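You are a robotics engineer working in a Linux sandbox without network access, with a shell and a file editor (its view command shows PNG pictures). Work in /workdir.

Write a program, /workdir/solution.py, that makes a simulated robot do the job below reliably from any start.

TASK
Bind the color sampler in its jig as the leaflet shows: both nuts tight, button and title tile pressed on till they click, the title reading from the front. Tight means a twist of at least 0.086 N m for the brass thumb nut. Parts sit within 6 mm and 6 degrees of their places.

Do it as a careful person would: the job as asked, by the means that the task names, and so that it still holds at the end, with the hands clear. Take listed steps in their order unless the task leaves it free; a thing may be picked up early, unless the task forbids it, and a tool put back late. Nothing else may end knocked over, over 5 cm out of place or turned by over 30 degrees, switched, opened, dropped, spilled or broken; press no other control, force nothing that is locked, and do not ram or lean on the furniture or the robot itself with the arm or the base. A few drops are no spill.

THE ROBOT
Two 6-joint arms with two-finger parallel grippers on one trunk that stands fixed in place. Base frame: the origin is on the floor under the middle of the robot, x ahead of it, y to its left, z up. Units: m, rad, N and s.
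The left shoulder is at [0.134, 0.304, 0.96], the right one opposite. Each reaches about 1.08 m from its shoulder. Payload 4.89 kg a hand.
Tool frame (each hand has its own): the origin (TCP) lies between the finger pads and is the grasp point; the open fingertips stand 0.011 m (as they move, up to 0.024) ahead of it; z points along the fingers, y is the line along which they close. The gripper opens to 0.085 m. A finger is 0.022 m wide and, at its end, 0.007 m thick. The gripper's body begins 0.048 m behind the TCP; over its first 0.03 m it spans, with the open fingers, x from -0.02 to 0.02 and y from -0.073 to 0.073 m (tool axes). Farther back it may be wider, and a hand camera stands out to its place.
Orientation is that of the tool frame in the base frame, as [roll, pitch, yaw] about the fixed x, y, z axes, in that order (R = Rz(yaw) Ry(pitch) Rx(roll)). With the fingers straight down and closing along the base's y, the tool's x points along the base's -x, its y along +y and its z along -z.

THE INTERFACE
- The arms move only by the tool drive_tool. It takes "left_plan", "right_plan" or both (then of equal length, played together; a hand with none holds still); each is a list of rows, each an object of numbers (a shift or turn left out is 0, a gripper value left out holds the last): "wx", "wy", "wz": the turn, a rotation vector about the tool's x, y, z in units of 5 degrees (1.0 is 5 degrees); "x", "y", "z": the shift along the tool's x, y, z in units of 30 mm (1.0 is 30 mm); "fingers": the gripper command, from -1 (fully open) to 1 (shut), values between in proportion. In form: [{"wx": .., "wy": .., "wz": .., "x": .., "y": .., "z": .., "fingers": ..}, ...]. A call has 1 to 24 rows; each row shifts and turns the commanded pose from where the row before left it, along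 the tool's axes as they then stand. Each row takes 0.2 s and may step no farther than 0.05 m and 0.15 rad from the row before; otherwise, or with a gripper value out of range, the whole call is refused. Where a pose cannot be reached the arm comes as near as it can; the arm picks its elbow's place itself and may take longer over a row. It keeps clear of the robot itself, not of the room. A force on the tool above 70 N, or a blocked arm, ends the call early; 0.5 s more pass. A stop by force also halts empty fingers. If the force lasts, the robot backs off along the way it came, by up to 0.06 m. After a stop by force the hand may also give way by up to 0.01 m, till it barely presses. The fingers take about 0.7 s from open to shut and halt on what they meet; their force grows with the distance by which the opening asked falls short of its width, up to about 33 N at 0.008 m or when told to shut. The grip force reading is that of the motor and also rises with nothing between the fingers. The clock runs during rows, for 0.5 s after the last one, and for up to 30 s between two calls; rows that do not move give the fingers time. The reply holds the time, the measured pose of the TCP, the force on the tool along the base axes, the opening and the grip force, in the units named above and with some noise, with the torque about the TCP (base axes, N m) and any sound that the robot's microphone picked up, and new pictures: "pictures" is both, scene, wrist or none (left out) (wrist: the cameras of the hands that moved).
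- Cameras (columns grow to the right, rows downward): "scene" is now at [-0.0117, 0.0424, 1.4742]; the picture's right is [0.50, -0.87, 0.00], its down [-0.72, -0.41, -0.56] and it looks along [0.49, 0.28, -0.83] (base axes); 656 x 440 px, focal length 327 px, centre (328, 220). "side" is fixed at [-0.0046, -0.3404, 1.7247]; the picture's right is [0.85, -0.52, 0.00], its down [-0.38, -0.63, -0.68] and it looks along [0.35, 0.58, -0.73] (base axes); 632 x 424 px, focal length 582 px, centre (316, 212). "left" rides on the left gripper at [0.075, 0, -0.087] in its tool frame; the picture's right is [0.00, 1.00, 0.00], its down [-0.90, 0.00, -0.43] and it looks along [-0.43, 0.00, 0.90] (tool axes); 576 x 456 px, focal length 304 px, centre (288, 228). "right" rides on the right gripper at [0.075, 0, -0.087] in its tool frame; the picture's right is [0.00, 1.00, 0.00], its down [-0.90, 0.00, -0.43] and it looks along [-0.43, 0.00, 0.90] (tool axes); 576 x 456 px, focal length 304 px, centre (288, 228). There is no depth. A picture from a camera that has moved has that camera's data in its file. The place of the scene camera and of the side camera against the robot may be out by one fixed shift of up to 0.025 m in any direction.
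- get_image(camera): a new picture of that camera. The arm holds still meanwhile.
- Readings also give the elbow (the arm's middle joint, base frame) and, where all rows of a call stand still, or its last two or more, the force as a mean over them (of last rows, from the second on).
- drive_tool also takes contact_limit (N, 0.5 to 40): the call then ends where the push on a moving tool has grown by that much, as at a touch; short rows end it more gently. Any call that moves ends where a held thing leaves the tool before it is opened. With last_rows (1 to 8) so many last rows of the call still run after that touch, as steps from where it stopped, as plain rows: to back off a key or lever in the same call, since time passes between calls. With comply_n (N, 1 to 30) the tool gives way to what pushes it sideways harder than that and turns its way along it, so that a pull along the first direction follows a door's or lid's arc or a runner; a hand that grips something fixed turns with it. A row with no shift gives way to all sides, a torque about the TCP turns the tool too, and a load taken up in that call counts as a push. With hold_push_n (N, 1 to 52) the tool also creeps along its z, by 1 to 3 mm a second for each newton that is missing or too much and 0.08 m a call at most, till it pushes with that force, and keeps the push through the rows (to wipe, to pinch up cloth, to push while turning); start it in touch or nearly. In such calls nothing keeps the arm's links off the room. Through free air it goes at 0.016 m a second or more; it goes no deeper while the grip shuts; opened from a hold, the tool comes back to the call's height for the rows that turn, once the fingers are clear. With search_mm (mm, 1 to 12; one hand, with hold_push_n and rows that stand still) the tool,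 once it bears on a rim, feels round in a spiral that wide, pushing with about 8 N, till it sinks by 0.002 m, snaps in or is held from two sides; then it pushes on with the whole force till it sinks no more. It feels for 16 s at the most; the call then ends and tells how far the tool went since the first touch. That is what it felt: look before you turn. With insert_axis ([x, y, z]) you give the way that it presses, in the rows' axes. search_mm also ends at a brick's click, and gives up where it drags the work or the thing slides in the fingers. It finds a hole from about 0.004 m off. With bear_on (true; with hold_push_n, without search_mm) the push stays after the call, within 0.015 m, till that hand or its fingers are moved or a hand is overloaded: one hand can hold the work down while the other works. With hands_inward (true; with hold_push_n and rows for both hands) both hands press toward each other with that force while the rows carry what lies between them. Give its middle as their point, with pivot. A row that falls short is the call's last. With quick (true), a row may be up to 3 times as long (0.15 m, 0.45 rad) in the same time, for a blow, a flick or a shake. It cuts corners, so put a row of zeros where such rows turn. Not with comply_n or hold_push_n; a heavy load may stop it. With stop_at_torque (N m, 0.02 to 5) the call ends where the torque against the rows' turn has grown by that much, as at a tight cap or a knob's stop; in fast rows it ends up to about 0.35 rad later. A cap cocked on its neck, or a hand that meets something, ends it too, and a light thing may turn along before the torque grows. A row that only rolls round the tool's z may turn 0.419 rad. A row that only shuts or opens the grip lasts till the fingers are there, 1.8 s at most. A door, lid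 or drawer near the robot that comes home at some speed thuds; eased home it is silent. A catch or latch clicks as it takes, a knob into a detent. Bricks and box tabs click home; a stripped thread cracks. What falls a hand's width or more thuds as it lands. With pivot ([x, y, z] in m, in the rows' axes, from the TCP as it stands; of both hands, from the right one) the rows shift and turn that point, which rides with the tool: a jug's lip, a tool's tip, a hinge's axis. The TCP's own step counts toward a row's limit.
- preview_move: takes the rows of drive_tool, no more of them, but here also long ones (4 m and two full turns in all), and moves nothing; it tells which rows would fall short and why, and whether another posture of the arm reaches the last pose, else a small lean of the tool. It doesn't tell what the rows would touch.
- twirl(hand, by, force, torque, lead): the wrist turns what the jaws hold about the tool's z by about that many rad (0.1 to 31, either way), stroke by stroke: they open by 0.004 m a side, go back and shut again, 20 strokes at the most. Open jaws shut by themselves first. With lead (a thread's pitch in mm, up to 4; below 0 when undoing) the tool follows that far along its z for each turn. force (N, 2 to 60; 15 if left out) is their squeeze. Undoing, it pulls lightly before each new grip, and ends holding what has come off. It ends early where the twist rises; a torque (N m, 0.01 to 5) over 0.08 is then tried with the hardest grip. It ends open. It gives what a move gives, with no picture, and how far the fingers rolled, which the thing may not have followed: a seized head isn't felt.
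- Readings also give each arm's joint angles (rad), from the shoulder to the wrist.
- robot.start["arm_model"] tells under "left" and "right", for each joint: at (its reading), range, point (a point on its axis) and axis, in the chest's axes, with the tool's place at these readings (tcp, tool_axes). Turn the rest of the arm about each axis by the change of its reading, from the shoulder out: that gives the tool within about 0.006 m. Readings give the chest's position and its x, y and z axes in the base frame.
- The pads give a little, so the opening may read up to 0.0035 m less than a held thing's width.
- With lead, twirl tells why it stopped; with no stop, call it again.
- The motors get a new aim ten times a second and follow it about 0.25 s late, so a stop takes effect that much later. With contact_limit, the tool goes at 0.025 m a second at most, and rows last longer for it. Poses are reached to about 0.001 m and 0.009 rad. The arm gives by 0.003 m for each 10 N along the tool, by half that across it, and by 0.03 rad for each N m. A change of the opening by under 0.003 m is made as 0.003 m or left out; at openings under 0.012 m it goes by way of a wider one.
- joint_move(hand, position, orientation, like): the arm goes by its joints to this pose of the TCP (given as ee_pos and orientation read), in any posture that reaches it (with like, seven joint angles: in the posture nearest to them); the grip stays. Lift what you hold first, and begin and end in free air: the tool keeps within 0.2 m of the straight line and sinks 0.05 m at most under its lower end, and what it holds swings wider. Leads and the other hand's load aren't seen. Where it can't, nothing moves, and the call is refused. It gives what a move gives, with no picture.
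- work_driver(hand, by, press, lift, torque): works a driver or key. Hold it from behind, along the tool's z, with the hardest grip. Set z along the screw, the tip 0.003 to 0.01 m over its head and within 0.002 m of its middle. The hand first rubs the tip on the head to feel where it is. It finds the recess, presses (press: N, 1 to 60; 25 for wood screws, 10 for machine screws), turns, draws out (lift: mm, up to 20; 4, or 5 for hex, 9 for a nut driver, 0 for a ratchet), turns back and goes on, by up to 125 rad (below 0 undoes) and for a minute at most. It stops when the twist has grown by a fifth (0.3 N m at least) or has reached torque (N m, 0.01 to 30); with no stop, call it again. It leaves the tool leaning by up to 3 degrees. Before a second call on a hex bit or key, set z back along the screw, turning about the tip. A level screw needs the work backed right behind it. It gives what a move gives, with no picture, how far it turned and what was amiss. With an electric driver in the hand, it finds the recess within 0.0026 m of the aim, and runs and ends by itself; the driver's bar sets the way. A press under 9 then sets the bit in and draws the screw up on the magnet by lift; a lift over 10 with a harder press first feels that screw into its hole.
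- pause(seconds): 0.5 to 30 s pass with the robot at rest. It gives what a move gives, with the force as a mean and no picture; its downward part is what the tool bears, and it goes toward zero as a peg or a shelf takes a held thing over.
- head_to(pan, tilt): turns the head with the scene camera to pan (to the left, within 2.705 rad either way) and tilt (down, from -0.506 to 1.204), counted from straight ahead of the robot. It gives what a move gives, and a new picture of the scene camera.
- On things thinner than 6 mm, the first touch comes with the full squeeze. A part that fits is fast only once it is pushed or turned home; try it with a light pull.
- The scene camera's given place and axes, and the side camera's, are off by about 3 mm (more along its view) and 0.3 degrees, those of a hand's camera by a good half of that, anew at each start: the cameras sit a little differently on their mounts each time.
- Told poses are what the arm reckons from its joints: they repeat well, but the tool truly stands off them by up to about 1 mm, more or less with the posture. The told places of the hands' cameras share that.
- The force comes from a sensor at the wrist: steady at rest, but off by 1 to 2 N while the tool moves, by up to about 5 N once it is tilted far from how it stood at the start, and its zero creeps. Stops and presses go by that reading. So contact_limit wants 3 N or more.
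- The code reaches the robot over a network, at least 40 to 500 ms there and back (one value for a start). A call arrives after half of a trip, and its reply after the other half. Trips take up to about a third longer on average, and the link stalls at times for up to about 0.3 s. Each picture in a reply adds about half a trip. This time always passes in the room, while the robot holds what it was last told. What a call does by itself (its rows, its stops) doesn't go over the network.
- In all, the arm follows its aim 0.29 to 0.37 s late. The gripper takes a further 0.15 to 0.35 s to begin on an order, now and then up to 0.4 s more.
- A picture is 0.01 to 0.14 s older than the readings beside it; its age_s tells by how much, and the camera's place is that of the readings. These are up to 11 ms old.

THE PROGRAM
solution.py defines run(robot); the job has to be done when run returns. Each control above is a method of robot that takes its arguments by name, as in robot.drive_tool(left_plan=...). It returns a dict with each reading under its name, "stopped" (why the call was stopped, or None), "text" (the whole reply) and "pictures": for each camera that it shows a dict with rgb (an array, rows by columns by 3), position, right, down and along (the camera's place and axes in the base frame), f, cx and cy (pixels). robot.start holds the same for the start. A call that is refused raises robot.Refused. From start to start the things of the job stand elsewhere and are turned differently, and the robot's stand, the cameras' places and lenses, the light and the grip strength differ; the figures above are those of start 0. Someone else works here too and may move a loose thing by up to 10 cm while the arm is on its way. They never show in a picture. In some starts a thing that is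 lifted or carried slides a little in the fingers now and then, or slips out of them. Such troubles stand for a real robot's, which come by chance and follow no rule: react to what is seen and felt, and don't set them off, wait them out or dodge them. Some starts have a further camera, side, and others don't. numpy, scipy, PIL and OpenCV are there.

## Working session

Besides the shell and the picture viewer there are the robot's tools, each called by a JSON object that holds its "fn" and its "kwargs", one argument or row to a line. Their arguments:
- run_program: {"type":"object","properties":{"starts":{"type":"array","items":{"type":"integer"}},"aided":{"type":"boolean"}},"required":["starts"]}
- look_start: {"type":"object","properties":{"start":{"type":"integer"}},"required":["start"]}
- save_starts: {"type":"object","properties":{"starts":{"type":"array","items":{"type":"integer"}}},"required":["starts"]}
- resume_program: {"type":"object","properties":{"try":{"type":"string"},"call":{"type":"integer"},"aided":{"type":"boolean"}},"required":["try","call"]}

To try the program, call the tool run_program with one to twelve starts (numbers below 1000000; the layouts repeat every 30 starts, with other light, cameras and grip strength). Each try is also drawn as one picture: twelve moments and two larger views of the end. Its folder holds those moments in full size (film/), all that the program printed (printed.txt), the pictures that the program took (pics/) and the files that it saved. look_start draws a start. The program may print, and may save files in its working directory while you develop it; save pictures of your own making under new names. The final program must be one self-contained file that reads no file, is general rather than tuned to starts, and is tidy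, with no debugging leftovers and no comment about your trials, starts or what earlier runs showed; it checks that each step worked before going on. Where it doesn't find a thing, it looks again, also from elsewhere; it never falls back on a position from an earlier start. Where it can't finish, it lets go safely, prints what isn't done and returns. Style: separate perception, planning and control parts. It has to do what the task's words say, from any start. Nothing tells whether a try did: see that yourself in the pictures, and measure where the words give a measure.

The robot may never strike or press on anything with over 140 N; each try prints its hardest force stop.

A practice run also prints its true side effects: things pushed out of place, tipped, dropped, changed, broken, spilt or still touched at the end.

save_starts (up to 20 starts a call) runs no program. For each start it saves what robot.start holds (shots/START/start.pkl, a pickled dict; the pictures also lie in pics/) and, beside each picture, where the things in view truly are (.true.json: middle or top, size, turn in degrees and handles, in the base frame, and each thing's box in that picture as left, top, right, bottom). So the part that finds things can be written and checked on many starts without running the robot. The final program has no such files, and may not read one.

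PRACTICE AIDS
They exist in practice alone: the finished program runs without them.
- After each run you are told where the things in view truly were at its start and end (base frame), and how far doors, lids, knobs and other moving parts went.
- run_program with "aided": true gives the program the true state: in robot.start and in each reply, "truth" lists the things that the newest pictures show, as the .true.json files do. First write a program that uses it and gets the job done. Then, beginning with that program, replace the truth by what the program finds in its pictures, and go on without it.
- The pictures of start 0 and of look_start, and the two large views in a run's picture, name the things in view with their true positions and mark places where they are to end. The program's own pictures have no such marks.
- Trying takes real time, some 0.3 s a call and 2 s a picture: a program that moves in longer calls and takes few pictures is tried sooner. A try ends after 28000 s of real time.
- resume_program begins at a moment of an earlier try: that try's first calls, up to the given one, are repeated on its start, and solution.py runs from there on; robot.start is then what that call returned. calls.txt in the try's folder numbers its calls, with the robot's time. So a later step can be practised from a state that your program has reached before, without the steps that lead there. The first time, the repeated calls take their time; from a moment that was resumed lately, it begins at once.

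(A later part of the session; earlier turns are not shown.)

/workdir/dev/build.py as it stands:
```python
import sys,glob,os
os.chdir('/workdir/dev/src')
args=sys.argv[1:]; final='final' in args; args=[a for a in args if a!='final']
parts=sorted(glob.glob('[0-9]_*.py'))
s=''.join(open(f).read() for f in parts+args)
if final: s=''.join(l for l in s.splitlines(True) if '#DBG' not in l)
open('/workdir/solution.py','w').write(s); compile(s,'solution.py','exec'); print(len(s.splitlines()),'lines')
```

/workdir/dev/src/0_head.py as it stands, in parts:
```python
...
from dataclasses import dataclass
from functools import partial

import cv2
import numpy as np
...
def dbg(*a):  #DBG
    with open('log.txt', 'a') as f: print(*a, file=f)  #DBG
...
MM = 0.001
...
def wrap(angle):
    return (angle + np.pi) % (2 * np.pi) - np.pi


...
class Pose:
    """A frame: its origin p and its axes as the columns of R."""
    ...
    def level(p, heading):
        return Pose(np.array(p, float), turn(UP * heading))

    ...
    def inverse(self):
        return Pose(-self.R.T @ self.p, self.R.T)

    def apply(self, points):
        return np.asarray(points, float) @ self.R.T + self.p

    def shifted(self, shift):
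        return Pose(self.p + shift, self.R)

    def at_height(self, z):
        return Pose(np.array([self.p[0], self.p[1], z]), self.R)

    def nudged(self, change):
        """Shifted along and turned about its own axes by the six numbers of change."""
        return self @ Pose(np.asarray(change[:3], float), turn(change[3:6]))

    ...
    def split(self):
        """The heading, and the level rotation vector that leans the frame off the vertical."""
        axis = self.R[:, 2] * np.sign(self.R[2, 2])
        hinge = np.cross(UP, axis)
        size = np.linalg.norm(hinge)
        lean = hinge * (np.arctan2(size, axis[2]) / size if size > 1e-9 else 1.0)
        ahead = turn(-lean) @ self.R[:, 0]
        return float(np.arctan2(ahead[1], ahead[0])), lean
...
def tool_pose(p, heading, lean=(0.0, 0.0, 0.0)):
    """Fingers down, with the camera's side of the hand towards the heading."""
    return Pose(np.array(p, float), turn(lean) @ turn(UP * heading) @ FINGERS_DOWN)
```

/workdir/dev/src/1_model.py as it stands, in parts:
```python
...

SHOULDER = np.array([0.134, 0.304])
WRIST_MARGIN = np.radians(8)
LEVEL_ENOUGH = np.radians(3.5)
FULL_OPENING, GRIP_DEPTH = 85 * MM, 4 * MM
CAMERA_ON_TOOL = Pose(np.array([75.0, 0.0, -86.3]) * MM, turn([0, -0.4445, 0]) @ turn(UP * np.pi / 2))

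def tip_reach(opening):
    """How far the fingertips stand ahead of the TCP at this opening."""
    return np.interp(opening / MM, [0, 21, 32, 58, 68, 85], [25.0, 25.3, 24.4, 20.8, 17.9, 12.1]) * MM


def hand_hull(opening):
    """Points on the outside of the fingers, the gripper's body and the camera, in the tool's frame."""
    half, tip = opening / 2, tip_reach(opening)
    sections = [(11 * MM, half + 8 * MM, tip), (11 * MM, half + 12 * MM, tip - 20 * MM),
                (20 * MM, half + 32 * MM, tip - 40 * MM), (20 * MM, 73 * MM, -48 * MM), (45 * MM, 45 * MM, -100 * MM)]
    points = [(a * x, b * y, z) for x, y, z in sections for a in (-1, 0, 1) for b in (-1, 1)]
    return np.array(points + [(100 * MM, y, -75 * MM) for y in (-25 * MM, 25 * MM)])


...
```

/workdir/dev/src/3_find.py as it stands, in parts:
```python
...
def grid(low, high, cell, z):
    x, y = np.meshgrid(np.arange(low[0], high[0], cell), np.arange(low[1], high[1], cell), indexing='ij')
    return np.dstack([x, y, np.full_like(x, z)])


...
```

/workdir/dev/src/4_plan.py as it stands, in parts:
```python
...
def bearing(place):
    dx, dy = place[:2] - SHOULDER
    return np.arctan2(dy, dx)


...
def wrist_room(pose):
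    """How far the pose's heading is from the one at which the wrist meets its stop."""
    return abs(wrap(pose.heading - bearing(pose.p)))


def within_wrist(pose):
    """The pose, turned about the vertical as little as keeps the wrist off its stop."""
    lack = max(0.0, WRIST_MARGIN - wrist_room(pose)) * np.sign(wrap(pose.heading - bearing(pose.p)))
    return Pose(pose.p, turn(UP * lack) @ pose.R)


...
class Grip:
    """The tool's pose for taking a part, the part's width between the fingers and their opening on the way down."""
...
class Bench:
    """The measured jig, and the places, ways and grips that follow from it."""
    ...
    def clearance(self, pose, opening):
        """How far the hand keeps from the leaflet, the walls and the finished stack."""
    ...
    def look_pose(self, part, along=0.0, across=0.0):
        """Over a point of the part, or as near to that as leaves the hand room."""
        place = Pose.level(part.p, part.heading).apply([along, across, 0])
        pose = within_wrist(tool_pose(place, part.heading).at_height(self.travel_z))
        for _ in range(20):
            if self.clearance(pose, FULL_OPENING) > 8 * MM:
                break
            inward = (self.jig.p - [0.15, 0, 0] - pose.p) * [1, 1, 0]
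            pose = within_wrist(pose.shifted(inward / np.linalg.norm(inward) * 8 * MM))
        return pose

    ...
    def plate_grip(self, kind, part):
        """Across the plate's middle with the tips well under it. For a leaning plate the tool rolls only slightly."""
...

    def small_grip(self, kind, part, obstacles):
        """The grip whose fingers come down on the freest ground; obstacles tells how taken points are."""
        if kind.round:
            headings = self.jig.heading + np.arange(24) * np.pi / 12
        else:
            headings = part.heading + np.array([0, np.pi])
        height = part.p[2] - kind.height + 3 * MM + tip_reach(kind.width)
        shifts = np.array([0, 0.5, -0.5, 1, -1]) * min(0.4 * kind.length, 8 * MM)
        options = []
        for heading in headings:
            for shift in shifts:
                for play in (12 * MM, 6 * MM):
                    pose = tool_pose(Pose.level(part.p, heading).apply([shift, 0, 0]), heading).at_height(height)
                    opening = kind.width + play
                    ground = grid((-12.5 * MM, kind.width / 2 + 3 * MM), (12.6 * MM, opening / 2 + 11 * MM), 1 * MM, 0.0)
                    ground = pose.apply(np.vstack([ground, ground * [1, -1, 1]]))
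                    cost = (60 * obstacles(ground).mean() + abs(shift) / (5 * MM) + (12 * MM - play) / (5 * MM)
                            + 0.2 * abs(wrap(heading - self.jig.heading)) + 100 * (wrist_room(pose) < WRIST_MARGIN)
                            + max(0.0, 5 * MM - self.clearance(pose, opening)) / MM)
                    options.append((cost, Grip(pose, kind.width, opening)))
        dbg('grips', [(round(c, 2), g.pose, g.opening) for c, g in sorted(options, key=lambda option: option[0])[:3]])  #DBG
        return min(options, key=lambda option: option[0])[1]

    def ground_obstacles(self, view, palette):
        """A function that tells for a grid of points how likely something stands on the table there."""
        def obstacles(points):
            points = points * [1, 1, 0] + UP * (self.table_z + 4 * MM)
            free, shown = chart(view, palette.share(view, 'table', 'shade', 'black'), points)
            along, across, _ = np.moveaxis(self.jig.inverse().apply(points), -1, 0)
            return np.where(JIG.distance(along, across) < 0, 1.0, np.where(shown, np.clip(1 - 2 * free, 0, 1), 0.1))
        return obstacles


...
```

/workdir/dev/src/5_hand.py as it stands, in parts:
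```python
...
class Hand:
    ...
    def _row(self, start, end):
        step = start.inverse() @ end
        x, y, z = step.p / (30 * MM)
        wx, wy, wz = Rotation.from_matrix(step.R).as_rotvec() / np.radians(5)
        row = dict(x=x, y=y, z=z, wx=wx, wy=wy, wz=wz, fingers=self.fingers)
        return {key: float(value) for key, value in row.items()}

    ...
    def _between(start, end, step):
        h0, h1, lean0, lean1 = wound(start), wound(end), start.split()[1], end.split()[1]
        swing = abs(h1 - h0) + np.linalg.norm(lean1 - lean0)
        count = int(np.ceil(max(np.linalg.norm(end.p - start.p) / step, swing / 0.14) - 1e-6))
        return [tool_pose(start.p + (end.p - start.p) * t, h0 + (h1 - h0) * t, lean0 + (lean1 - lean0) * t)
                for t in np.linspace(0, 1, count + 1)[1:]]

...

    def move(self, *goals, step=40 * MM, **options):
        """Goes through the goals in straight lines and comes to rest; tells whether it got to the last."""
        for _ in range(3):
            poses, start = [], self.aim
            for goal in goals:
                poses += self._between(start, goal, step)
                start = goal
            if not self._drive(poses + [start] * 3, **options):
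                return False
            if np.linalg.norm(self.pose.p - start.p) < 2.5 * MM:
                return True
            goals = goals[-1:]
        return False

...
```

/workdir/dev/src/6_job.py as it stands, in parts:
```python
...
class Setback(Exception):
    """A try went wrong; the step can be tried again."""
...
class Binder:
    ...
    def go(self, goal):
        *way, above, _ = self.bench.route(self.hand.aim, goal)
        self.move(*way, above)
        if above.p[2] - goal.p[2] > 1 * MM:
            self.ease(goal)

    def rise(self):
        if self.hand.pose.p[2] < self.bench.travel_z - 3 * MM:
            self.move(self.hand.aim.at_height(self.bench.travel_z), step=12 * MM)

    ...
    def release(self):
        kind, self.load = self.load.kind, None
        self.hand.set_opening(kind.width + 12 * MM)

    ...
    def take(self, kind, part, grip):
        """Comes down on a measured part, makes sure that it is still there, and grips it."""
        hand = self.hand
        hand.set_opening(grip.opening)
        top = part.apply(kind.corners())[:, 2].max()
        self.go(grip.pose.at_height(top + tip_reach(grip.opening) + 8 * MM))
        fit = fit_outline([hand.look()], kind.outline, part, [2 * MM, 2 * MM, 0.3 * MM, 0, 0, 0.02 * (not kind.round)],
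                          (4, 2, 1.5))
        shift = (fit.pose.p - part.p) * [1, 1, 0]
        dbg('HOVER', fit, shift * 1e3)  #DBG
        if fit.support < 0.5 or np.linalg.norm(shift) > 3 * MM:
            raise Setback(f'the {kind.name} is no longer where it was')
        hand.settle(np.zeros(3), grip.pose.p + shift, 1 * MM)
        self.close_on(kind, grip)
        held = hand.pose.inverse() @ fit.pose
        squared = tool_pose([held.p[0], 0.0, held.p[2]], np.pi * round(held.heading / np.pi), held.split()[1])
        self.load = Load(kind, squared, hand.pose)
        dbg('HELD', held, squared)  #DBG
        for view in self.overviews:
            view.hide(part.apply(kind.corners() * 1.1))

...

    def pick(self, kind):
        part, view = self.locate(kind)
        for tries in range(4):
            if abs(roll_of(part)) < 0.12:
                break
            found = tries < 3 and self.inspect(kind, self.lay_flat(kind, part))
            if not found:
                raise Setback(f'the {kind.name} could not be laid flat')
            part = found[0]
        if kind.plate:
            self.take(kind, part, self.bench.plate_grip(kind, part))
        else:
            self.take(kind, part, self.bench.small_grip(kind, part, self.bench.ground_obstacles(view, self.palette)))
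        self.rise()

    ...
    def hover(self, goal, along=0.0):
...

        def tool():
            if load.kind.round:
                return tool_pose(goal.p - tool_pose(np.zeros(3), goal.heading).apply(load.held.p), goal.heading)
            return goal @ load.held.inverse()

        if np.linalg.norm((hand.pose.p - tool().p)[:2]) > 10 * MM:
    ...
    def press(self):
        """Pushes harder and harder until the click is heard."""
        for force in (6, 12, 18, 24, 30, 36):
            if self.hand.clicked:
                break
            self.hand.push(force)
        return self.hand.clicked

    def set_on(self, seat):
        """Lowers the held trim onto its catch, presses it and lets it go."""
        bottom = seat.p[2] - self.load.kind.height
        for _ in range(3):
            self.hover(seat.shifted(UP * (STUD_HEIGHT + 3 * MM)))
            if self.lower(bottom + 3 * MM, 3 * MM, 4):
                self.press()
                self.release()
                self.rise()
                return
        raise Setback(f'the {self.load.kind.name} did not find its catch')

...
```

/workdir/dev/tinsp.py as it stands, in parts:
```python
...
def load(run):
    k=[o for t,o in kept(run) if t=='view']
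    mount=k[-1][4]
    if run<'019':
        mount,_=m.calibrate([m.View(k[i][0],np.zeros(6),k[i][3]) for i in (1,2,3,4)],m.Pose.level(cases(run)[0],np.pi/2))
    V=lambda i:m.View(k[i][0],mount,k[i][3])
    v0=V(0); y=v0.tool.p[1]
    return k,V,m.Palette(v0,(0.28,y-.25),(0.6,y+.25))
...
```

```bash
cd /workdir && ls shots | tr '\n' ' '; echo; python3 - <<'EOF'
import json,glob,os
for s in range(30):
    things={}
    for f in glob.glob(f'shots/{s}/pics/*.true.json'):
        d=json.load(open(f))
        d=d if isinstance(d,list) else d.get('things',d)
        for t in d:
            c=t.get('centre') or t.get('middle')
            if c: things[(t['name'],tuple(c))]=t
    near=[(n.split()[0]+' '+n.split()[-1],c[:2],t.get('yaw')) for (n,c),t in things.items() if c[0]<0.347 or (c[0]<0.42 and any(w in n for w in('nut','tile','button')))]
    print(s,len(things),near)
EOF
cat dev/src/3_find.py
```

```text
0 1 10 11 12 13 14 15 16 17 18 19 2 20 21 22 23 24 25 26 27 28 29 3 4 5 6 7 8 9 
0 16 [('yellow leaf', (0.342, 0.669), -95.0)]
1 16 []
2 16 [('yellow leaf', (0.34, 0.6), -89.0)]
3 16 [('title tile', (0.41, 0.138), -52.0)]
4 16 [('brass nut', (0.414, 0.466), -119.0)]
5 16 [('green leaf', (0.346, 0.029), -91.0), ('yellow leaf', (0.322, 0.577), -88.0), ('brass nut', (0.41, 0.472), -108.0)]
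6 16 [('green leaf', (0.323, 0.043), -91.0)]
7 16 [('yellow leaf', (0.341, 0.584), -94.0)]
8 16 [('green leaf', (0.346, 0.043), -84.0)]
9 16 [('green leaf', (0.342, 0.07), -98.0)]
10 16 [('green leaf', (0.332, 0.012), -84.0), ('brass nut', (0.389, 0.474), -109.0), ('brass nut', (0.419, 0.433), -85.0), ('title tile', (0.407, 0.144), -60.0)]
11 16 [('green leaf', (0.333, -0.003), -85.0)]
12 16 [('green leaf', (0.344, 0.017), -92.0), ('yellow leaf', (0.345, 0.618), -101.0)]
13 16 [('yellow leaf', (0.33, 0.588), -84.0)]
14 16 []
15 16 [('teal button', (0.418, 0.255), -85.0)]
16 16 []
17 16 [('green leaf', (0.323, 0.0), -90.0), ('yellow leaf', (0.337, 0.563), -79.0), ('brass nut', (0.411, 0.445), -146.0)]
18 16 [('green leaf', (0.332, 0.036), -97.0), ('brass nut', (0.413, 0.414), -85.0)]
19 16 []
20 16 [('brass nut', (0.307, 0.452), -91.0)]
21 16 [('yellow leaf', (0.336, 0.588), -85.0)]
22 16 [('brass nut', (0.354, 0.481), -45.0)]
23 16 [('yellow leaf', (0.33, 0.581), -91.0), ('brass nut', (0.386, 0.483), -125.0)]
24 16 [('yellow leaf', (0.331, 0.648), -93.0), ('brass nut', (0.392, 0.523), -102.0)]
25 16 []
26 16 [('green leaf', (0.343, 0.039), -99.0), ('brass nut', (0.417, 0.445), -109.0)]
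27 16 []
28 16 [('yellow leaf', (0.337, 0.599), -97.0)]
29 16 [('green leaf', (0.338, 0.039), -85.0), ('yellow leaf', (0.346, 0.619), -105.0)]


# ======================================================================== perception: finding parts by colour and shape

def grid(low, high, cell, z):
    x, y = np.meshgrid(np.arange(low[0], high[0], cell), np.arange(low[1], high[1], cell), indexing='ij')
    return np.dstack([x, y, np.full_like(x, z)])


def chart(view, image, points):
    """The image's values at a grid of points, and which of these points the view shows."""
    pixels = view.project(points).astype(np.float32)
    return cv2.remap(image, pixels[..., 0], pixels[..., 1], cv2.INTER_LINEAR), view.shows(pixels)


def colour_features(view):
    logs = np.log(cv2.GaussianBlur(view.rgb, (0, 0), 0.8) + 6)
    return np.dstack([logs[..., 0] - logs[..., 1], logs[..., 2] - logs[..., 1], logs.mean(2)])


class Palette:
    """Tells the kit's colours apart in one camera, whose cast it takes from a view of the bench."""

    def __init__(self, view, low, high):
        features, shown = chart(view, colour_features(view), grid(low, high, 3 * MM, TABLE_Z))
        self.cast = np.median(features[shown], axis=0) - BENCH_COLOUR

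    def share(self, view, *colours):
        """How likely each pixel is to be of one of these colours."""
        if view.shares is None:
            features = colour_features(view) - self.cast
            odds = {name: (1 + (((features - mean) / spread) ** 2).sum(2) / 8) ** -5.5 / np.prod(spread)
                    for name, (mean, spread) in COLOURS.items()}
            total = sum(odds.values())
            view.shares = {name: (value / total).astype(np.float32) for name, value in odds.items()}
        return sum(view.shares[colour] for colour in colours)


def stencils(kind, heading, cell):
    """The weights of the cells that have the part's colour, and of those that lack it."""
    half = int(np.hypot(kind.length, kind.width) / 2 / cell) + 5
    x, y = np.mgrid[-half:half + 1, -half:half + 1] * cell
    c, s = np.cos(heading), np.sin(heading)
    x, y = c * x + s * y, c * y - s * x
    distance = kind.distance(x, y)
    inside, outside = distance < -0.5 * cell, (distance > 1.5 * cell) & (distance < 4.5 * cell)
    if kind is JIG:
        inside &= COVER.distance(x, y) > 0
        outside |= COVER.distance(x, y) < -cell
    if kind is NUT:
        inside &= np.hypot(x, y) > 3 * MM
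    return [(cells / cells.sum()).astype(np.float32) for cells in (inside, outside)]


@dataclass
class Sighting:
    """Where a view seems to show a part; the heading holds for either end."""
    pose: Pose
    score: float
    view: View


def search(view, palette, kind, low, high, z, least=0.25):
    """The places between the corners low and high where the view shows the part's colour in its shape."""
    cell = float(np.clip(min(kind.length, kind.width) / 18, 1 * MM, 3 * MM))
    margin = max(kind.length, kind.width) / 2 + 5 * cell
    points = grid(np.asarray(low[:2]) - margin, np.asarray(high[:2]) + margin, cell, z)
    share, shown = chart(view, palette.share(view, kind.colour), points)
    layers = np.dstack([share * shown, shown]).astype(np.float32)
    headings = [np.pi / 2] if kind.round else np.arange(0, np.pi, np.pi / 30)
    scores = []
    for heading in headings:
        inside, outside = (cv2.filter2D(layers, -1, weights, borderType=cv2.BORDER_CONSTANT)
                           for weights in stencils(kind, heading, cell))
        contrast = inside[..., 0] / (inside[..., 1] + 1e-3) - 1.5 * outside[..., 0] / (outside[..., 1] + 1e-3)
        scores.append(contrast * np.clip(2 * np.minimum(inside[..., 1], outside[..., 1] + 0.1) - 0.6, 0, 1))
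    scores = np.array(scores)
    best = scores.max(0)
    span = int(min(kind.length, kind.width) / cell) + 4 | 1
    within = np.all((points[..., :2] >= low[:2]) & (points[..., :2] <= high[:2]), axis=2)
    peaks = np.argwhere(within & (best >= least) & (best == cv2.dilate(best, np.ones((span, span)))))
    found = [Sighting(Pose.level(points[i, j], headings[scores[:, i, j].argmax()]), float(best[i, j]), view)
             for i, j in peaks]
    return sorted(found, key=lambda sighting: -sighting.score)


def resting_guesses(kind, sighting, table_z):
    """The ways in which a sighted part may lie: flat at several heights or, if a plate, leaning."""
    ways = [(lift * MM, 0.0, 0.0) for lift in (0, 7, 13.5, 21, 29, 37, 46, 56)]
    if kind.plate:
        ways += [(PLATE_WIDTH / 2 * np.sin(roll), side * roll, 0.0) for roll in (0.22, 0.45) for side in (1, -1)]
    if kind.long:
        ways += [(lift * MM, 0.0, side * 0.2) for lift in (17, 38) for side in (1, -1)]
    pixel = sighting.view.project(sighting.pose.p)
    for lift, roll, pitch in ways:
        place = sighting.view.on_plane(pixel, table_z + lift + kind.height)
        yield Pose.level(place, sighting.pose.heading).nudged([0, 0, 0, roll, pitch, 0])


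def end_for_end(pose):
    return pose.nudged([0, 0, 0, 0, 0, np.pi])


def best_fit(views, kind, guesses, freedom, reaches):
    """The best of the fits that start from these guesses."""
    freedom = np.array(freedom) * [1, 1, 1, 1, 1, not kind.round]
    best = None
    for guess in guesses:
        fit = fit_outline(views, kind.outline, guess, freedom, reaches)
        if best is None or fit.support > best.support + 0.02:
            best = fit
    return best


def colour_match(view, palette, kind, pose):
    """The share of the part's top, were it at this pose, that has its colour."""
    top = grid((-kind.length / 2, -kind.width / 2), (kind.length / 2, kind.width / 2), 1 * MM, 0.0)
    share, shown = chart(view, palette.share(view, kind.colour), pose.apply(top))
    use = shown & (kind.distance(top[..., 0], top[..., 1]) < -1 * MM)
    return float(share[use].mean()) if use.any() else 0.0


def underline_strength(view, tile):
    """How much redder the tile is where its underline belongs than on the opposite line."""
    line = grid((-12 * MM, 7.5 * MM), (12 * MM, 9 * MM), 0.5 * MM, 0.0)
    redness = colour_features(view)[..., 0]
    here, opposite = (chart(view, redness, pose.apply(line))[0].mean() for pose in (tile, end_for_end(tile)))
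    return here - opposite


def post_evidence(views, palette, jig):
    """The share of brass where the posts would stand, were the jig at this pose."""
    points = jig.apply([[(HOLE_ALONG, side * HOLE_ACROSS, z) for z in np.linspace(0.25, 0.95, 15) * POST_HEIGHT]
                        for side in (1, -1)])
    return float(np.mean([chart(view, palette.share(view, NUT.colour), points)[0] for view in views]))


def sidesteps(pose):
    """Starts for fits among close, parallel edges."""
    steps = (0.0, 1.5 * MM, -1.5 * MM)
    return [pose.nudged([x, y, 0, 0, 0, 0]) for x in steps for y in steps]


def silhouette_pose(views, palette, kind, guess):
    """Fits the outline to where the part's colour ends, which finds its height and lean from far off."""
    masks = [view.showing(60 * palette.share(view, kind.colour)) for view in views]
    freedom = [10 * MM, 10 * MM, 20 * MM, 0.3 * kind.plate, 0.1 * kind.long, 0.1 * (not kind.round)]
    return fit_outline(masks, kind.outline, guess, freedom, (24, 16, 16, 10, 6, 4)).pose


def measure_plate(views, kind, guesses):
    freedom = [8 * MM, 8 * MM, 5 * MM, 0.1, 0.1, 0.15]
    fit = best_fit(views, kind, guesses, freedom, (7, 5, 3, 2, 1.5))
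    ends = (fit.pose, end_for_end(fit.pose)) if kind.long else (fit.pose,)
    return best_fit(views, kind, ends, freedom, (5, 3, 2, 1.5))


def measure_small(views, kind, guesses, table_z):
    freedom = [3 * MM, 3 * MM, 1.5 * MM, 0.0, 0.0, 0.15]
    reaches = (3, 2, 1.5) if kind.round else (6, 3, 2, 1.5)
    fit = best_fit(views, kind, [start for pose in guesses for start in sidesteps(pose)], freedom, reaches)
    if abs(fit.pose.p[2] - kind.height - table_z) < 4 * MM:
        freedom[2] = 0.0
        fit = best_fit(views, kind, [fit.pose.at_height(table_z + kind.height)], freedom, (3, 2, 1.5))
    if kind is TILE:
        ends = [best_fit(views, kind, sidesteps(pose), freedom, (2, 1.5, 1.5))
                for pose in (fit.pose, end_for_end(fit.pose))]
        return max(ends, key=lambda end: underline_strength(views[0], end.pose))
    return fit


def measure(views, palette, kind, sighting, table_z):
    """Fits a sighted part to close pictures, trying each way in which it may lie."""
    resting = list(resting_guesses(kind, sighting, table_z))
    guesses = [silhouette_pose(views, palette, kind, pose) for pose in [sighting.pose] + resting[::3]] + resting
    return measure_plate(views, kind, guesses) if kind.plate else measure_small(views, kind, guesses, table_z)


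def measure_held(view, kind, held):
    """Fits a part in the fingers near its last known pose in the tool's frame, else farther off."""
    guess = view.tool @ held
    if kind.long:
        # Seen at this slant the far end is easily mistaken for the swatch's edge.
        view.hide(guess.apply(kind.corners() * [0.2, 1.2, 1] - [PLATE_LENGTH / 2, 0, 0]))
    near = sidesteps(guess) if kind is TILE else [guess]
    rise, pitch = (2 * MM, 0.03) if kind.long else (0.3 * MM, 0.01)
    fit = best_fit([view], kind, near, [3 * MM, 3 * MM, rise, 0.005, pitch, 0.05], (4, 3, 2, 1.5))
    if kind.plate and fit.support < 0.75:
        far = [(view.tool @ held.shifted(np.array([x, 0, z]) * MM)).nudged([0, 0, 0, 0, pitch, 0])
               for x in (0, 4, -4, 8, -8) for z in (0, 3) for pitch in (0, 0.15, -0.15)]
        other = best_fit([view], kind, far, [3 * MM, 3 * MM, 2 * MM, 0.03, 0.1, 0.05], (6, 3, 2, 1.5))
        fit = other if other.support > fit.support + 0.1 else fit
    if not kind.plate and (fit.support < 0.55 or np.linalg.norm(fit.pose.p - guess.p) > 1.2 * MM):
        # One view cannot tell a small part's slide across the fingers from the likelier one along them.
        slid = [view.tool @ held.shifted(UP * z * MM) for z in (2, 4, 6, -2, -4)]
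        other = best_fit([view], kind, slid, [0.1 * MM, 3 * MM, 2 * MM, 0.005, 0.01, 0.05], (4, 3, 2, 1.5))
        fit = other if other.support > fit.support - 0.1 else fit
    return Fit(view.tool.inverse() @ fit.pose, fit.support, fit.count)


def recognised(views, palette, kind, fit):
    """Tells whether a fit stands for a real part of this kind."""
    if fit.support < (0.64 if kind.plate else 0.55) or fit.count < 20:
        return False
    if colour_match(views[0], palette, kind, fit.pose) < 0.35:
        return False
    return kind is not TILE or underline_strength(views[0], fit.pose) > 0.1
```

```bash
cd /workdir && python3 - <<'EOF'
import re
def sub(f,a,b):
    p='dev/src/'+f; s=open(p).read(); assert s.count(a)==1,(f,a,s.count(a)); open(p,'w').write(s.replace(a,b))
sub('1_model.py','''SHOULDER = np.array([0.134, 0.304])
''','''SHOULDER = np.array([0.134, 0.304])
NEAREST_LOOK_X = SHOULDER[0] + 0.175
''')
sub('1_model.py','''FULL_OPENING, GRIP_DEPTH = 85 * MM, 4 * MM
''','''FULL_OPENING, FINGER_WIDTH, GRIP_DEPTH = 85 * MM, 22 * MM, 4 * MM
''')
sub('1_model.py','''    sections = [(11 * MM, half + 8 * MM, tip), (11 * MM, half + 12 * MM, tip - 20 * MM),
''','''    sections = [(FINGER_WIDTH / 2, half + 8 * MM, tip), (FINGER_WIDTH / 2, half + 12 * MM, tip - 20 * MM),
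''')
sub('4_plan.py','''        place = Pose.level(part.p, part.heading).apply([along, across, 0])
        pose = within_wrist(tool_pose(place, part.heading).at_height(self.travel_z))
''','''        x, y, _ = Pose.level(part.p, part.heading).apply([along, across, 0])
        pose = within_wrist(tool_pose([max(x, NEAREST_LOOK_X), y, self.travel_z], part.heading))
''')
s=open('dev/src/4_plan.py').read()
a=s.index('    def small_grip('); b=s.index('    def ground_obstacles(')
s=s[:a]+'''    def small_grip(self, kind, part, obstacles, pitch):
        """The grip whose fingers come down on the freest ground; obstacles tells how taken points are.

        The tool is pitched so that the wrist stands farther out, which lets the arm reach close to the body."""
        if kind.round:
            headings = self.jig.heading + np.arange(24) * np.pi / 12
        else:
            headings = part.heading + np.array([0, np.pi])
        tips_z = part.p[2] - kind.height + max(3 * MM, 1.2 * MM + FINGER_WIDTH / 2 * np.sin(pitch))
        shifts = np.array([0, 0.5, -0.5, 1, -1]) * min(0.4 * kind.length, 8 * MM)
        options = []
        for heading, shift, play in product(headings, shifts, (12 * MM, 6 * MM)):
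            outward, opening = np.cos(heading - bearing(part.p)), kind.width + play
            tips = tool_pose(part.p, heading).at_height(tips_z).nudged([shift, 0, 0, 0, 0, 0])
            pose = tips.nudged([0, 0, 0, 0, -np.copysign(pitch, outward), 0])
            pose = pose.nudged([0, 0, -tip_reach(kind.width), 0, 0, 0])
            ground = grid((-12.5 * MM, kind.width / 2 + 3 * MM), (12.6 * MM, opening / 2 + 11 * MM), 1 * MM, 0.0)
            ground = tips.apply(np.vstack([ground, ground * [1, -1, 1]]))
            cost = (60 * obstacles(ground).mean() + abs(shift) / (5 * MM) + (12 * MM - play) / (5 * MM)
                    + 0.2 * abs(wrap(heading - self.jig.heading)) + 100 * (wrist_room(pose) < WRIST_MARGIN)
                    + max(0.0, 5 * MM - self.clearance(pose, opening)) / MM + 40 * pitch * (1 - abs(outward)))
            options.append((cost, Grip(pose, kind.width, opening)))
        dbg('grips', [(round(c, 2), g.pose, g.opening) for c, g in sorted(options, key=lambda option: option[0])[:3]])  #DBG
        return min(options, key=lambda option: option[0])[1]

'''+s[b:]
open('dev/src/4_plan.py','w').write(s)
sub('0_head.py','from functools import partial\n','from functools import partial\nfrom itertools import product\n')
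sub('5_hand.py','''    def move(self, *goals''','''    def reaches(self, goal):
        """Asks, without moving, whether the arm can get there."""
        poses = self._between(self.aim, goal, 40 * MM)[::-3][::-1]
        rows = [self._row(a, b) for a, b in zip([self.aim] + poses, poses)]
        dbg('  preview', goal, self.robot.preview_move(left_plan=rows)['text'][:150])  #DBG
        return 'fall short' not in self.robot.preview_move(left_plan=rows)['text']

    def move(self, *goals''')
sub('6_job.py','''f'the arm fell short ({self.hand.stopped})\'''','''f'the arm fell short ({self.hand.stopped or "out of reach"})\'''')
sub('6_job.py','''        squared = tool_pose([held.p[0], 0.0, held.p[2]], np.pi * round(held.heading / np.pi), held.split()[1])
''','''        heading = 0.0 if kind.round else np.pi * round(held.heading / np.pi)
        squared = tool_pose([held.p[0], 0.0, held.p[2]], heading, held.split()[1])
''')
sub('6_job.py','''        if kind.plate:
            self.take(kind, part, self.bench.plate_grip(kind, part))
        else:
            self.take(kind, part, self.bench.small_grip(kind, part, self.bench.ground_obstacles(view, self.palette)))
        self.rise()
''','''        self.take(kind, part, self.bench.plate_grip(kind, part) if kind.plate else self.small_grip(kind, part, view))
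        self.rise()
''')
sub('6_job.py','''    def pick(self, kind):
''','''    def small_grip(self, kind, part, view):
        """The most upright grip on a small part that the arm can reach."""
        obstacles = self.bench.ground_obstacles(view, self.palette)
        for pitch in (0.0, 0.15, 0.3):
            grip = self.bench.small_grip(kind, part, obstacles, pitch)
            if self.hand.reaches(grip.pose.shifted(np.array([-3, 0, -3]) * MM)):
                return grip
        raise Setback(f'the {kind.name} is out of reach')

    def pick(self, kind):
''')
sub('6_job.py','''        def tool():
            if load.kind.round:
                return tool_pose(goal.p - tool_pose(np.zeros(3), goal.heading).apply(load.held.p), goal.heading)
            return goal @ load.held.inverse()
''','''        def tool():
            return goal @ load.held.inverse()
''')
sub('6_job.py','''        """Lowers the held trim onto its catch, presses it and lets it go."""''','''        """Lowers the held trim onto its catch, presses it if the hand stands upright, and lets it go."""''')
sub('6_job.py','''                self.press()
                self.release()
''','''                if self.hand.pose.lean < LEVEL_ENOUGH:
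                    self.press()
                self.release()
''')
EOF
python3 dev/build.py; grep -n "88[0-9]\.\|87[0-9]\.\|89[0-9]\." runs/020_start110/calls.txt | cut -c1-110 | head -30; grep -n "=====" runs/020_start110/log.txt | sed -n 12,16p
```

```text
1444 lines
377:377 871.6 s drive_tool
378:378 873.4 s drive_tool
379:379 877.1 s drive_tool
380:380 879.7 s drive_tool
381:381 879.8 s get_image
382:382 881.6 s drive_tool
383:383 881.6 s get_image
384:384 883.9 s drive_tool
385:385 883.9 s get_image
386:386 885.8 s drive_tool
387:387 885.9 s get_image
388:388 889.2 s drive_tool
389:389 889.2 s get_image
390:390 893.3 s drive_tool
391:391 893.4 s get_image
392:392 895.8 s drive_tool
393:393 895.9 s get_image
394:394 898.7 s drive_tool
395:395 898.7 s get_image
714:===== stack the front cover 0
773:===== screw on the first nut 0
873:===== screw on the second nut 0
919:===== screw on the second nut 1
987:===== screw on the second nut 2
```

```bash
cd /workdir && cat > dev/src/pitchy.py <<'EOF'


def ONLY(b, steps):
    plain = Bench.small_grip
    count = [0]
    def forced(self, kind, part, obstacles, pitch):
        if part.p[0] > 0.34:
            count[0] += 1
            pitch = max(pitch, 0.3 if (count[0] + int(self.jig.p[1] * 20)) % 2 else 0.15)
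        return plain(self, kind, part, obstacles, pitch)
    Bench.small_grip = forced
    return steps
EOF
python3 dev/build.py pitchy.py
```

```text
1456 lines
```

{"fn": "run_program", "kwargs": {
  "starts": [110,114,115,116],
  "aided": true
}}

```text
start 110: the program ran to its end; ended at 1291 s after 517 calls; force stops 0; side effects: none; picture: runs/022_start110/film.png
truly, at the start (base frame, m): blue painted leaf middle [0.451, 0.627, 0.757], turned -88.0 degrees; cream spacer strip middle [0.36, 0.475, 0.755], turned -90.0 degrees; green painted leaf middle [0.354, 0.086, 0.757], turned -84.0 degrees; cream spacer strip middle [0.36, 0.42, 0.755], turned -90.0 degrees; yellow painted leaf middle [0.355, 0.633, 0.757], turned -83.0 degrees; cream spacer strip middle [0.366, 0.371, 0.755], turned -94.0 degrees; orange painted leaf middle [0.45, 0.08, 0.757], turned -92.0 degrees; cream spacer strip middle [0.355, 0.317, 0.755], turned -91.0 degrees; red painted leaf middle [0.545, 0.65, 0.757], turned -90.0 degrees; cream spacer strip middle [0.364, 0.244, 0.755], turned -81.0 degrees; black front cover middle [0.545, 0.08, 0.758], turned -90.0 degrees; brass thumb nut middle [0.307, 0.452, 0.745], turned -91.0 degrees; brass thumb nut middle [0.464, 0.499, 0.745], turned -106.0 degrees; title tile middle [0.447, 0.208, 0.744], turned -103.0 degrees; teal button middle [0.536, 0.217, 0.745], turned -57.0 degrees; green sample album middle [0.539, -0.279, 1.122], turned -90.0 degrees
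truly, at the end (base frame, m): blue painted leaf middle [0.491, 0.364, 0.756], turned -90.0 degrees; cream spacer strip middle [0.49, 0.432, 0.781], turned -90.0 degrees; green painted leaf middle [0.49, 0.364, 0.762], turned -90.0 degrees; cream spacer strip middle [0.49, 0.433, 0.769], turned -90.0 degrees; yellow painted leaf middle [0.491, 0.365, 0.768], turned -90.0 degrees; cream spacer strip middle [0.491, 0.432, 0.763], turned -90.0 degrees; orange painted leaf middle [0.49, 0.365, 0.774], turned -90.0 degrees; cream spacer strip middle [0.49, 0.432, 0.757], turned -90.0 degrees; red painted leaf middle [0.49, 0.364, 0.78], turned -90.0 degrees; cream spacer strip middle [0.49, 0.432, 0.775], turned -90.0 degrees; black front cover middle [0.49, 0.364, 0.787], turned -90.0 degrees; brass thumb nut middle [0.509, 0.433, 0.792], turned -62.0 degrees; brass thumb nut middle [0.471, 0.433, 0.792], turned -114.0 degrees; title tile middle [0.49, 0.364, 0.791], turned -90.0 degrees; teal button middle [0.491, 0.306, 0.792], turned -124.0 degrees; black back cover middle [0.49, 0.365, 0.772], turned -90.0 degrees
The sampler is bound.

start 114: the program ran to its end; ended at 1429 s after 536 calls; force stops 0; side effects: none; picture: runs/022_start114/film.png
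truly, at the start (base frame, m): blue painted leaf middle [0.417, 0.649, 0.757], turned -86.0 degrees; cream spacer strip middle [0.36, 0.479, 0.755], turned -107.0 degrees; green painted leaf middle [0.353, 0.093, 0.757], turned -101.0 degrees; cream spacer strip middle [0.361, 0.422, 0.755], turned -81.0 degrees; yellow painted leaf middle [0.331, 0.648, 0.757], turned -93.0 degrees; cream spacer strip middle [0.362, 0.371, 0.755], turned -78.0 degrees; orange painted leaf middle [0.464, 0.066, 0.757], turned -84.0 degrees; cream spacer strip middle [0.362, 0.305, 0.755], turned -91.0 degrees; red painted leaf middle [0.558, 0.645, 0.757], turned -90.0 degrees; cream spacer strip middle [0.364, 0.246, 0.755], turned -83.0 degrees; black front cover middle [0.545, 0.08, 0.758], turned -90.0 degrees; brass thumb nut middle [0.392, 0.523, 0.745], turned -102.0 degrees; brass thumb nut middle [0.498, 0.519, 0.745], turned -82.0 degrees; title tile middle [0.447, 0.197, 0.744], turned -155.0 degrees; teal button middle [0.506, 0.214, 0.745], turned -117.0 degrees; black sample album middle [0.535, -0.323, 1.088], turned -90.0 degrees
truly, at the end (base frame, m): blue painted leaf middle [0.491, 0.365, 0.756], turned -90.0 degrees; cream spacer strip middle [0.49, 0.432, 0.781], turned -89.0 degrees; green painted leaf middle [0.49, 0.365, 0.762], turned -90.0 degrees; cream spacer strip middle [0.491, 0.433, 0.769], turned -89.0 degrees; yellow painted leaf middle [0.491, 0.365, 0.768], turned -90.0 degrees; cream spacer strip middle [0.491, 0.433, 0.757], turned -90.0 degrees; orange painted leaf middle [0.491, 0.365, 0.774], turned -90.0 degrees; cream spacer strip middle [0.49, 0.433, 0.763], turned -90.0 degrees; red painted leaf middle [0.491, 0.365, 0.78], turned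 -90.0 degrees; cream spacer strip middle [0.49, 0.433, 0.775], turned -90.0 degrees; black front cover middle [0.491, 0.365, 0.787], turned -89.0 degrees; brass thumb nut middle [0.471, 0.433, 0.792], turned -80.0 degrees; brass thumb nut middle [0.509, 0.433, 0.792], turned 121.0 degrees; title tile middle [0.491, 0.365, 0.791], turned -89.0 degrees; teal button middle [0.492, 0.307, 0.792], turned 169.0 degrees; black sample album middle [0.535, -0.323, 1.088], turned -90.0 degrees
The sampler is bound.

start 115: the program ran to its end; ended at 1380 s after 503 calls; force stops 0; side effects: none; picture: runs/022_start115/film.png
truly, at the start (base frame, m): blue painted leaf middle [0.448, 0.533, 0.757], turned -92.0 degrees; cream spacer strip middle [0.36, 0.375, 0.755], turned -90.0 degrees; green painted leaf middle [0.355, -0.001, 0.757], turned -97.0 degrees; cream spacer strip middle [0.364, 0.324, 0.755], turned -93.0 degrees; yellow painted leaf middle [0.362, 0.549, 0.757], turned -96.0 degrees; cream spacer strip middle [0.358, 0.269, 0.755], turned -85.0 degrees; orange painted leaf middle [0.44, -0.016, 0.757], turned -91.0 degrees; cream spacer strip middle [0.364, 0.224, 0.755], turned -92.0 degrees; red painted leaf middle [0.545, 0.55, 0.757], turned -90.0 degrees; cream spacer strip middle [0.362, 0.141, 0.755], turned -83.0 degrees; black front cover middle [0.545, -0.02, 0.758], turned -90.0 degrees; brass thumb nut middle [0.459, 0.386, 0.745], turned -125.0 degrees; brass thumb nut middle [0.516, 0.383, 0.745], turned -128.0 degrees; title tile middle [0.443, 0.11, 0.744], turned -70.0 degrees; teal button middle [0.531, 0.142, 0.745], turned -53.0 degrees; black sample album middle [0.535, -0.423, 1.088], turned -90.0 degrees
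truly, at the end (base frame, m): blue painted leaf middle [0.49, 0.264, 0.756], turned -90.0 degrees; cream spacer strip middle [0.49, 0.333, 0.781], turned -89.0 degrees; green painted leaf middle [0.49, 0.264, 0.762], turned -90.0 degrees; cream spacer strip middle [0.49, 0.332, 0.763], turned -90.0 degrees; yellow painted leaf middle [0.491, 0.264, 0.768], turned -90.0 degrees; cream spacer strip middle [0.491, 0.332, 0.769], turned -90.0 degrees; orange painted leaf middle [0.491, 0.264, 0.774], turned -90.0 degrees; cream spacer strip middle [0.49, 0.332, 0.757], turned -90.0 degrees; red painted leaf middle [0.49, 0.264, 0.78], turned -90.0 degrees; cream spacer strip middle [0.491, 0.332, 0.775], turned -90.0 degrees; black front cover middle [0.491, 0.265, 0.787], turned -89.0 degrees; brass thumb nut middle [0.471, 0.333, 0.792], turned -166.0 degrees; brass thumb nut middle [0.509, 0.333, 0.792], turned -164.0 degrees; title tile middle [0.491, 0.265, 0.791], turned -89.0 degrees; teal button middle [0.491, 0.207, 0.792], turned -66.0 degrees; black sample album middle [0.535, -0.423, 1.088], turned -90.0 degrees
The sampler is bound.

start 116: the program ran to its end; ended at 1441 s after 589 calls; force stops 0; side effects: none; picture: runs/022_start116/film.png
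truly, at the start (base frame, m): blue painted leaf middle [0.478, 0.611, 0.757], turned -96.0 degrees; cream spacer strip middle [0.36, 0.425, 0.755], turned -90.0 degrees; green painted leaf middle [0.343, 0.039, 0.757], turned -99.0 degrees; cream spacer strip middle [0.358, 0.365, 0.755], turned -100.0 degrees; yellow painted leaf middle [0.356, 0.583, 0.757], turned -89.0 degrees; cream spacer strip middle [0.36, 0.315, 0.755], turned -90.0 degrees; orange painted leaf middle [0.452, 0.034, 0.757], turned -86.0 degrees; cream spacer strip middle [0.362, 0.254, 0.755], turned -86.0 degrees; red painted leaf middle [0.581, 0.623, 0.757], turned -85.0 degrees; cream spacer strip middle [0.366, 0.199, 0.755], turned -89.0 degrees; black front cover middle [0.545, 0.03, 0.758], turned -90.0 degrees; brass thumb nut middle [0.417, 0.445, 0.745], turned -109.0 degrees; brass thumb nut middle [0.556, 0.503, 0.745], turned -55.0 degrees; title tile middle [0.446, 0.164, 0.744], turned -90.0 degrees; teal button middle [0.525, 0.14, 0.745], turned 76.0 degrees; black sample album middle [0.535, -0.373, 1.088], turned -90.0 degrees
truly, at the end (base frame, m): blue painted leaf middle [0.491, 0.314, 0.756], turned -90.0 degrees; cream spacer strip middle [0.49, 0.382, 0.775], turned -90.0 degrees; green painted leaf middle [0.49, 0.314, 0.762], turned -90.0 degrees; cream spacer strip middle [0.49, 0.382, 0.769], turned -91.0 degrees; yellow painted leaf middle [0.491, 0.314, 0.768], turned -90.0 degrees; cream spacer strip middle [0.491, 0.383, 0.757], turned -90.0 degrees; orange painted leaf middle [0.491, 0.314, 0.774], turned -90.0 degrees; cream spacer strip middle [0.49, 0.382, 0.763], turned -90.0 degrees; red painted leaf middle [0.491, 0.315, 0.78], turned -90.0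 degrees; cream spacer strip middle [0.49, 0.382, 0.781], turned -89.0 degrees; black front cover middle [0.491, 0.315, 0.787], turned -90.0 degrees; brass thumb nut middle [0.471, 0.383, 0.792], turned 87.0 degrees; brass thumb nut middle [0.509, 0.383, 0.792], turned -104.0 degrees; title tile middle [0.491, 0.315, 0.791], turned -90.0 degrees; teal button middle [0.491, 0.257, 0.792], turned 16.0 degrees; black sample album middle [0.535, -0.373, 1.088], turned -90.0 degrees
Trying to stack the front cover: the front cover slipped out of the fingers.
Trying to screw on the second nut: the nut slipped out of the fingers.
The sampler is bound.
```

```bash
cd /workdir && for r in 110 114 115 116; do echo == $r; awk '/===== screw on the first/,0' runs/022_start$r/log.txt | grep -E "=====|preview|HELD|WATCH|GAP|SETBACK|SEEN|heard" | sed -E 's/.*(heard.*)/  \1/' | cut -c1-130 | grep -E "=====|preview|GAP|SETBACK|heard|SEEN" ; done | head -150; cat dev/stats.py
```

```text
== 110
===== screw on the first nut 0
  preview <[462.36 500.6  764.26] h44.97 lean[-6.07  6.08]> every row is in reach
GAP -1.2092981579088224
SEEN nut Fit(pose=<[469.76 431.39 796.8 ] h89.97 lean[0. 0.]>, support=0.7688225538971807, count=127) True off [ 0.1097 -0.2302  0
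===== screw on the second nut 0
  preview <[303.09 451.   764.54] h89.97 lean[ 0. -0.]> left hand would fall short: row 1 (row 1: the arm would meet the robot's b
  preview <[306.35 452.88 764.26] h29.97 lean[-4.29  7.45]> every row is in reach
GAP -1.6178252732984566
SEEN nut Fit(pose=<[507.86 431.42 796.14] h89.97 lean[0. 0.]>, support=0.783622869260256, count=128) True off [ 0.2113 -0.1739  0.
===== make sure of the first nut 0
===== press on the button 0
SEEN front cover Fit(pose=<[488.48 362.68 785.05] h89.97 lean[-0.19  0.36]>, support=0.861053847320216, count=644) True off [-0.57
  preview <[539.02 213.66 764.89] h164.97 lean[ 4.46 16.6 ]> every row is in reach
GAP -0.253003997433332
SEEN button Fit(pose=<[488.13 305.41 796.43] h89.97 lean[0. 0.]>, support=0.6743434343434344, count=116) True off [-0.3796  0.6977
  heard: snap
SEEN button Fit(pose=<[488.68 305.78 795.61] h89.97 lean[0. 0.]>, support=0.8625641025641025, count=115) True off [0.1646 1.064  0
===== press on the title tile 0
SEEN front cover Fit(pose=<[488.43 363.02 784.86] h90.20 lean[-0.34  0.28]>, support=0.8035710226257864, count=642) True off [-0.0
  preview <[441.83 204.26 763.47] h77.33 lean[ 8.39 -1.88]> every row is in reach
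GAP -1.9908694278322203
SEEN title tile Fit(pose=<[488.53 363.07 795.41] h90.38 lean[0. 0.]>, support=1.0, count=448) True off [ 0.0455 -0.0124  1.0545]
  heard: snap
SEEN title tile Fit(pose=<[489.14 363.13 794.22] h90.47 lean[0. 0.]>, support=0.9479166666666666, count=448) True off [ 0.6643  0.
== 114
===== screw on the first nut 0
  preview <[391.19 525.55 764.76] h30.09 lean[-4.31  7.44]> every row is in reach
GAP -1.5288660765184758
SEEN nut Fit(pose=<[470.36 434.04 797.38] h90.09 lean[0. 0.]>, support=0.8582449373191899, count=129) True off [0.1677 0.4176 1.49
===== screw on the second nut 0
  preview <[500.53 523.48 765.37] h-149.91 lean[-8.62 14.87]> every row is in reach
GAP 1.3322930662640342
GAP -1.550356239025441
SEEN nut Fit(pose=<[508.33 433.9  797.25] h90.09 lean[0. 0.]>, support=0.7590806814529091, count=129) True off [0.1375 0.2236 1.37
===== make sure of the first nut 0
===== press on the button 0
SEEN front cover Fit(pose=<[489.54 365.63 785.08] h90.57 lean[-0.18 -0.17]>, support=0.6370951557877428, count=643) False off [-0.
  preview <[505.84 213.9  764.78] h165.09 lean[2.21 8.3 ]> every row is in reach
GAP -1.4314818707150678
SEEN button Fit(pose=<[490.23 308.14 797.27] h89.76 lean[0. 0.]>, support=0.6002083333333333, count=114) True off [ 0.4898 -0.1457
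  heard: snap
SEEN button Fit(pose=<[490.37 308.32 796.08] h89.76 lean[0. 0.]>, support=0.6934137757667168, count=116) True off [0.6329 0.0295 1
===== press on the title tile 0
SEEN front cover Fit(pose=<[490.31 365.37 784.85] h90.77 lean[-0.47  0.12]>, support=0.654030154136969, count=643) True off [ 0.37
  preview <[450.28 201.3  764.6 ] h24.96 lean[-7.25 15.58]> every row is in reach
GAP -1.921964839179946
SEEN title tile Fit(pose=<[490.13 365.5  796.03] h91.15 lean[0. 0.]>, support=0.8928571428571428, count=448) True off [-0.2057  0.
  heard: snap
SEEN title tile Fit(pose=<[490.37 365.86 794.73] h91.18 lean[0. 0.]>, support=0.9672619047619048, count=448) True off [0.0378 0.40
== 115
===== screw on the first nut 0
  preview <[455.96 392.21 764.72] h89.91 lean[-8.59  0.01]> every row is in reach
GAP -1.638958687104286
SEEN nut Fit(pose=<[471.56 333.12 797.17] h89.91 lean[0. 0.]>, support=0.7489898989898989, count=126) True off [0.1722 0.061  0.58
===== screw on the second nut 0
  preview <[513.22 396.54 765.33] h89.91 lean[-17.19   0.03]> every row is in reach
GAP -1.432299553809635
SEEN nut Fit(pose=<[509.15 332.66 796.78] h89.91 lean[0. 0.]>, support=0.7067395264116575, count=127) True off [-0.237  -0.3356  0
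===== make sure of the first nut 0
===== press on the button 0
SEEN front cover Fit(pose=<[490.77 264.65 786.03] h90.29 lean[0.02 0.43]>, support=0.8423112271574388, count=642) True off [-0.269
  preview <[529.18 138.34 764.74] h104.91 lean[8.3  2.21]> every row is in reach
GAP -2.2602462975301885
SEEN button Fit(pose=<[491.37 206.99 797.11] h90.29 lean[0. 0.]>, support=0.8314754098360657, count=111) True off [0.2428 0.3402 1
  heard: snap
SEEN button Fit(pose=<[491.3  207.15 796.13] h90.29 lean[0. 0.]>, support=0.8882051282051281, count=115) True off [0.1749 0.5004 0
===== press on the title tile 0
SEEN front cover Fit(pose=<[490.82 264.75 785.97] h90.38 lean[-0.15  0.16]>, support=0.866158357771261, count=641) True off [ 0.05
  preview <[443.05 103.   764.56] h110.27 lean[16.12  5.96]> every row is in reach
GAP -1.9965059870780122
SEEN title tile Fit(pose=<[490.83 264.7  796.13] h90.26 lean[0. 0.]>, support=0.9732142857142857, count=448) True off [-0.0179 -0.
  heard: snap
SEEN title tile Fit(pose=<[491.15 264.71 794.65] h90.38 lean[0. 0.]>, support=0.9375, count=448) True off [ 0.3107 -0.0643 -0.8235
== 116
===== screw on the first nut 0
  preview <[419.75 449.04 764.62] h-149.97 lean[-8.6  14.88]> every row is in reach
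GAP -1.5460528637217807
SEEN nut Fit(pose=<[470.31 383.88 796.63] h90.03 lean[0. 0.]>, support=0.7643649610862727, count=127) True off [0.3058 0.2617 1.06
===== screw on the second nut 0
  preview <[555.48 505.72 764.01] h-149.97 lean[-4.3   7.44]> every row is in reach
SETBACK screw on the second nut the nut slipped out of the fingers t 983.0
===== screw on the second nut 1
SEEN nut Fit(pose=<[508.43 384.42 793.68] h90.03 lean[0. 0.]>, support=0.33697632058287796, count=127) False off [ 0.4226  0.7821 
  preview <[524.96 450.2  764.62] h75.03 lean[-16.61   4.44]> every row is in reach
GAP -1.7194181922406404
SEEN nut Fit(pose=<[508.11 383.37 795.93] h90.03 lean[0. 0.]>, support=0.6729347476695596, count=129) True off [ 0.1005 -0.2701  0
===== make sure of the first nut 0
===== press on the button 0
SEEN front cover Fit(pose=<[489.11 315.34 784.69] h90.28 lean[-0.21  0.58]>, support=0.7267289429220641, count=643) True off [0.03
  preview <[524.53 139.23 764.03] h150.03 lean[4.29 7.45]> every row is in reach
GAP -1.8350671502673777
SEEN button Fit(pose=<[489.6  257.66 796.47] h90.28 lean[0. 0.]>, support=0.6830769230769231, count=115) True off [0.1152 0.2838 2
  heard: snap
SEEN button Fit(pose=<[489.67 257.91 795.33] h90.28 lean[0. 0.]>, support=0.7210256410256409, count=115) True off [0.1803 0.5336 0
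===== press on the title tile 0
SEEN front cover Fit(pose=<[489.45 315.27 784.9 ] h90.40 lean[-0.16  0.77]>, support=0.7457186964428222, count=640) True off [ 0.3
  preview <[441.71 157.64 763.85] h90.09 lean[17.19  0.03]> every row is in reach
GAP -2.278433822276771
SEEN title tile Fit(pose=<[489.54 315.39 794.87] h90.24 lean[0. 0.]>, support=0.9866071428571428, count=448) True off [-0.0343  0.
  heard: snap
SEEN title tile Fit(pose=<[489.73 315.71 794.33] h90.39 lean[0. 0.]>, support=0.9196428571428571, count=448) True off [ 0.1503  0.
import sys,re,glob,numpy as np,collections
R=collections.defaultdict(list); G=collections.defaultdict(list)
def P(s):
    q=re.findall(r'<\[([^\]]*)\] h([-\d.]+) lean\[([^\]]*)\]',s); return [np.array([*map(float,a.split()),float(h),*map(float,l.split())]) for a,h,l in q]
for f in sorted(glob.glob(f'/workdir/runs/{sys.argv[1]}_*/log.txt')):
    run=f.split('/')[-2][-7:]; H=None; v=0; gaps=[]
    for l in open(f):
        if l.startswith('  view'): v=int(l.split()[1])
        if l.startswith('====='): sec=re.sub(r' \d+$','',l[6:].strip()); k=sec.split()[-1]; H=None
        if l.startswith('HELD'): H=P(l)[1]
        if l.startswith('WATCH') and H is not None:
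            W=P(l)[0]; d=W-H; d[3]=(d[3]+180)%360-180; s=float(re.search(r'support=([\d.]+)',l).group(1)); R[k].append([*d,s]); H=W
            if k!='button' and (np.abs(d[:3]).max()>1.8 or np.abs(d[3:]).max()>2.5 or s<.55): print(run,sec,'view',v,d.round(1),round(s,2))
        if l.startswith(('GAP','NUTGAP','PRESSGAP')): G[k].append(float(l.split()[1]))
np.set_printoptions(suppress=True,linewidth=200,precision=2)
for k,v in R.items(): v=np.array(v); print(k,len(v),'med',np.median(v,0),'sd',v.std(0),'minsup',v[:,6].min().round(2))
for k,v in G.items(): print(k,np.sort(v).round(1))
```

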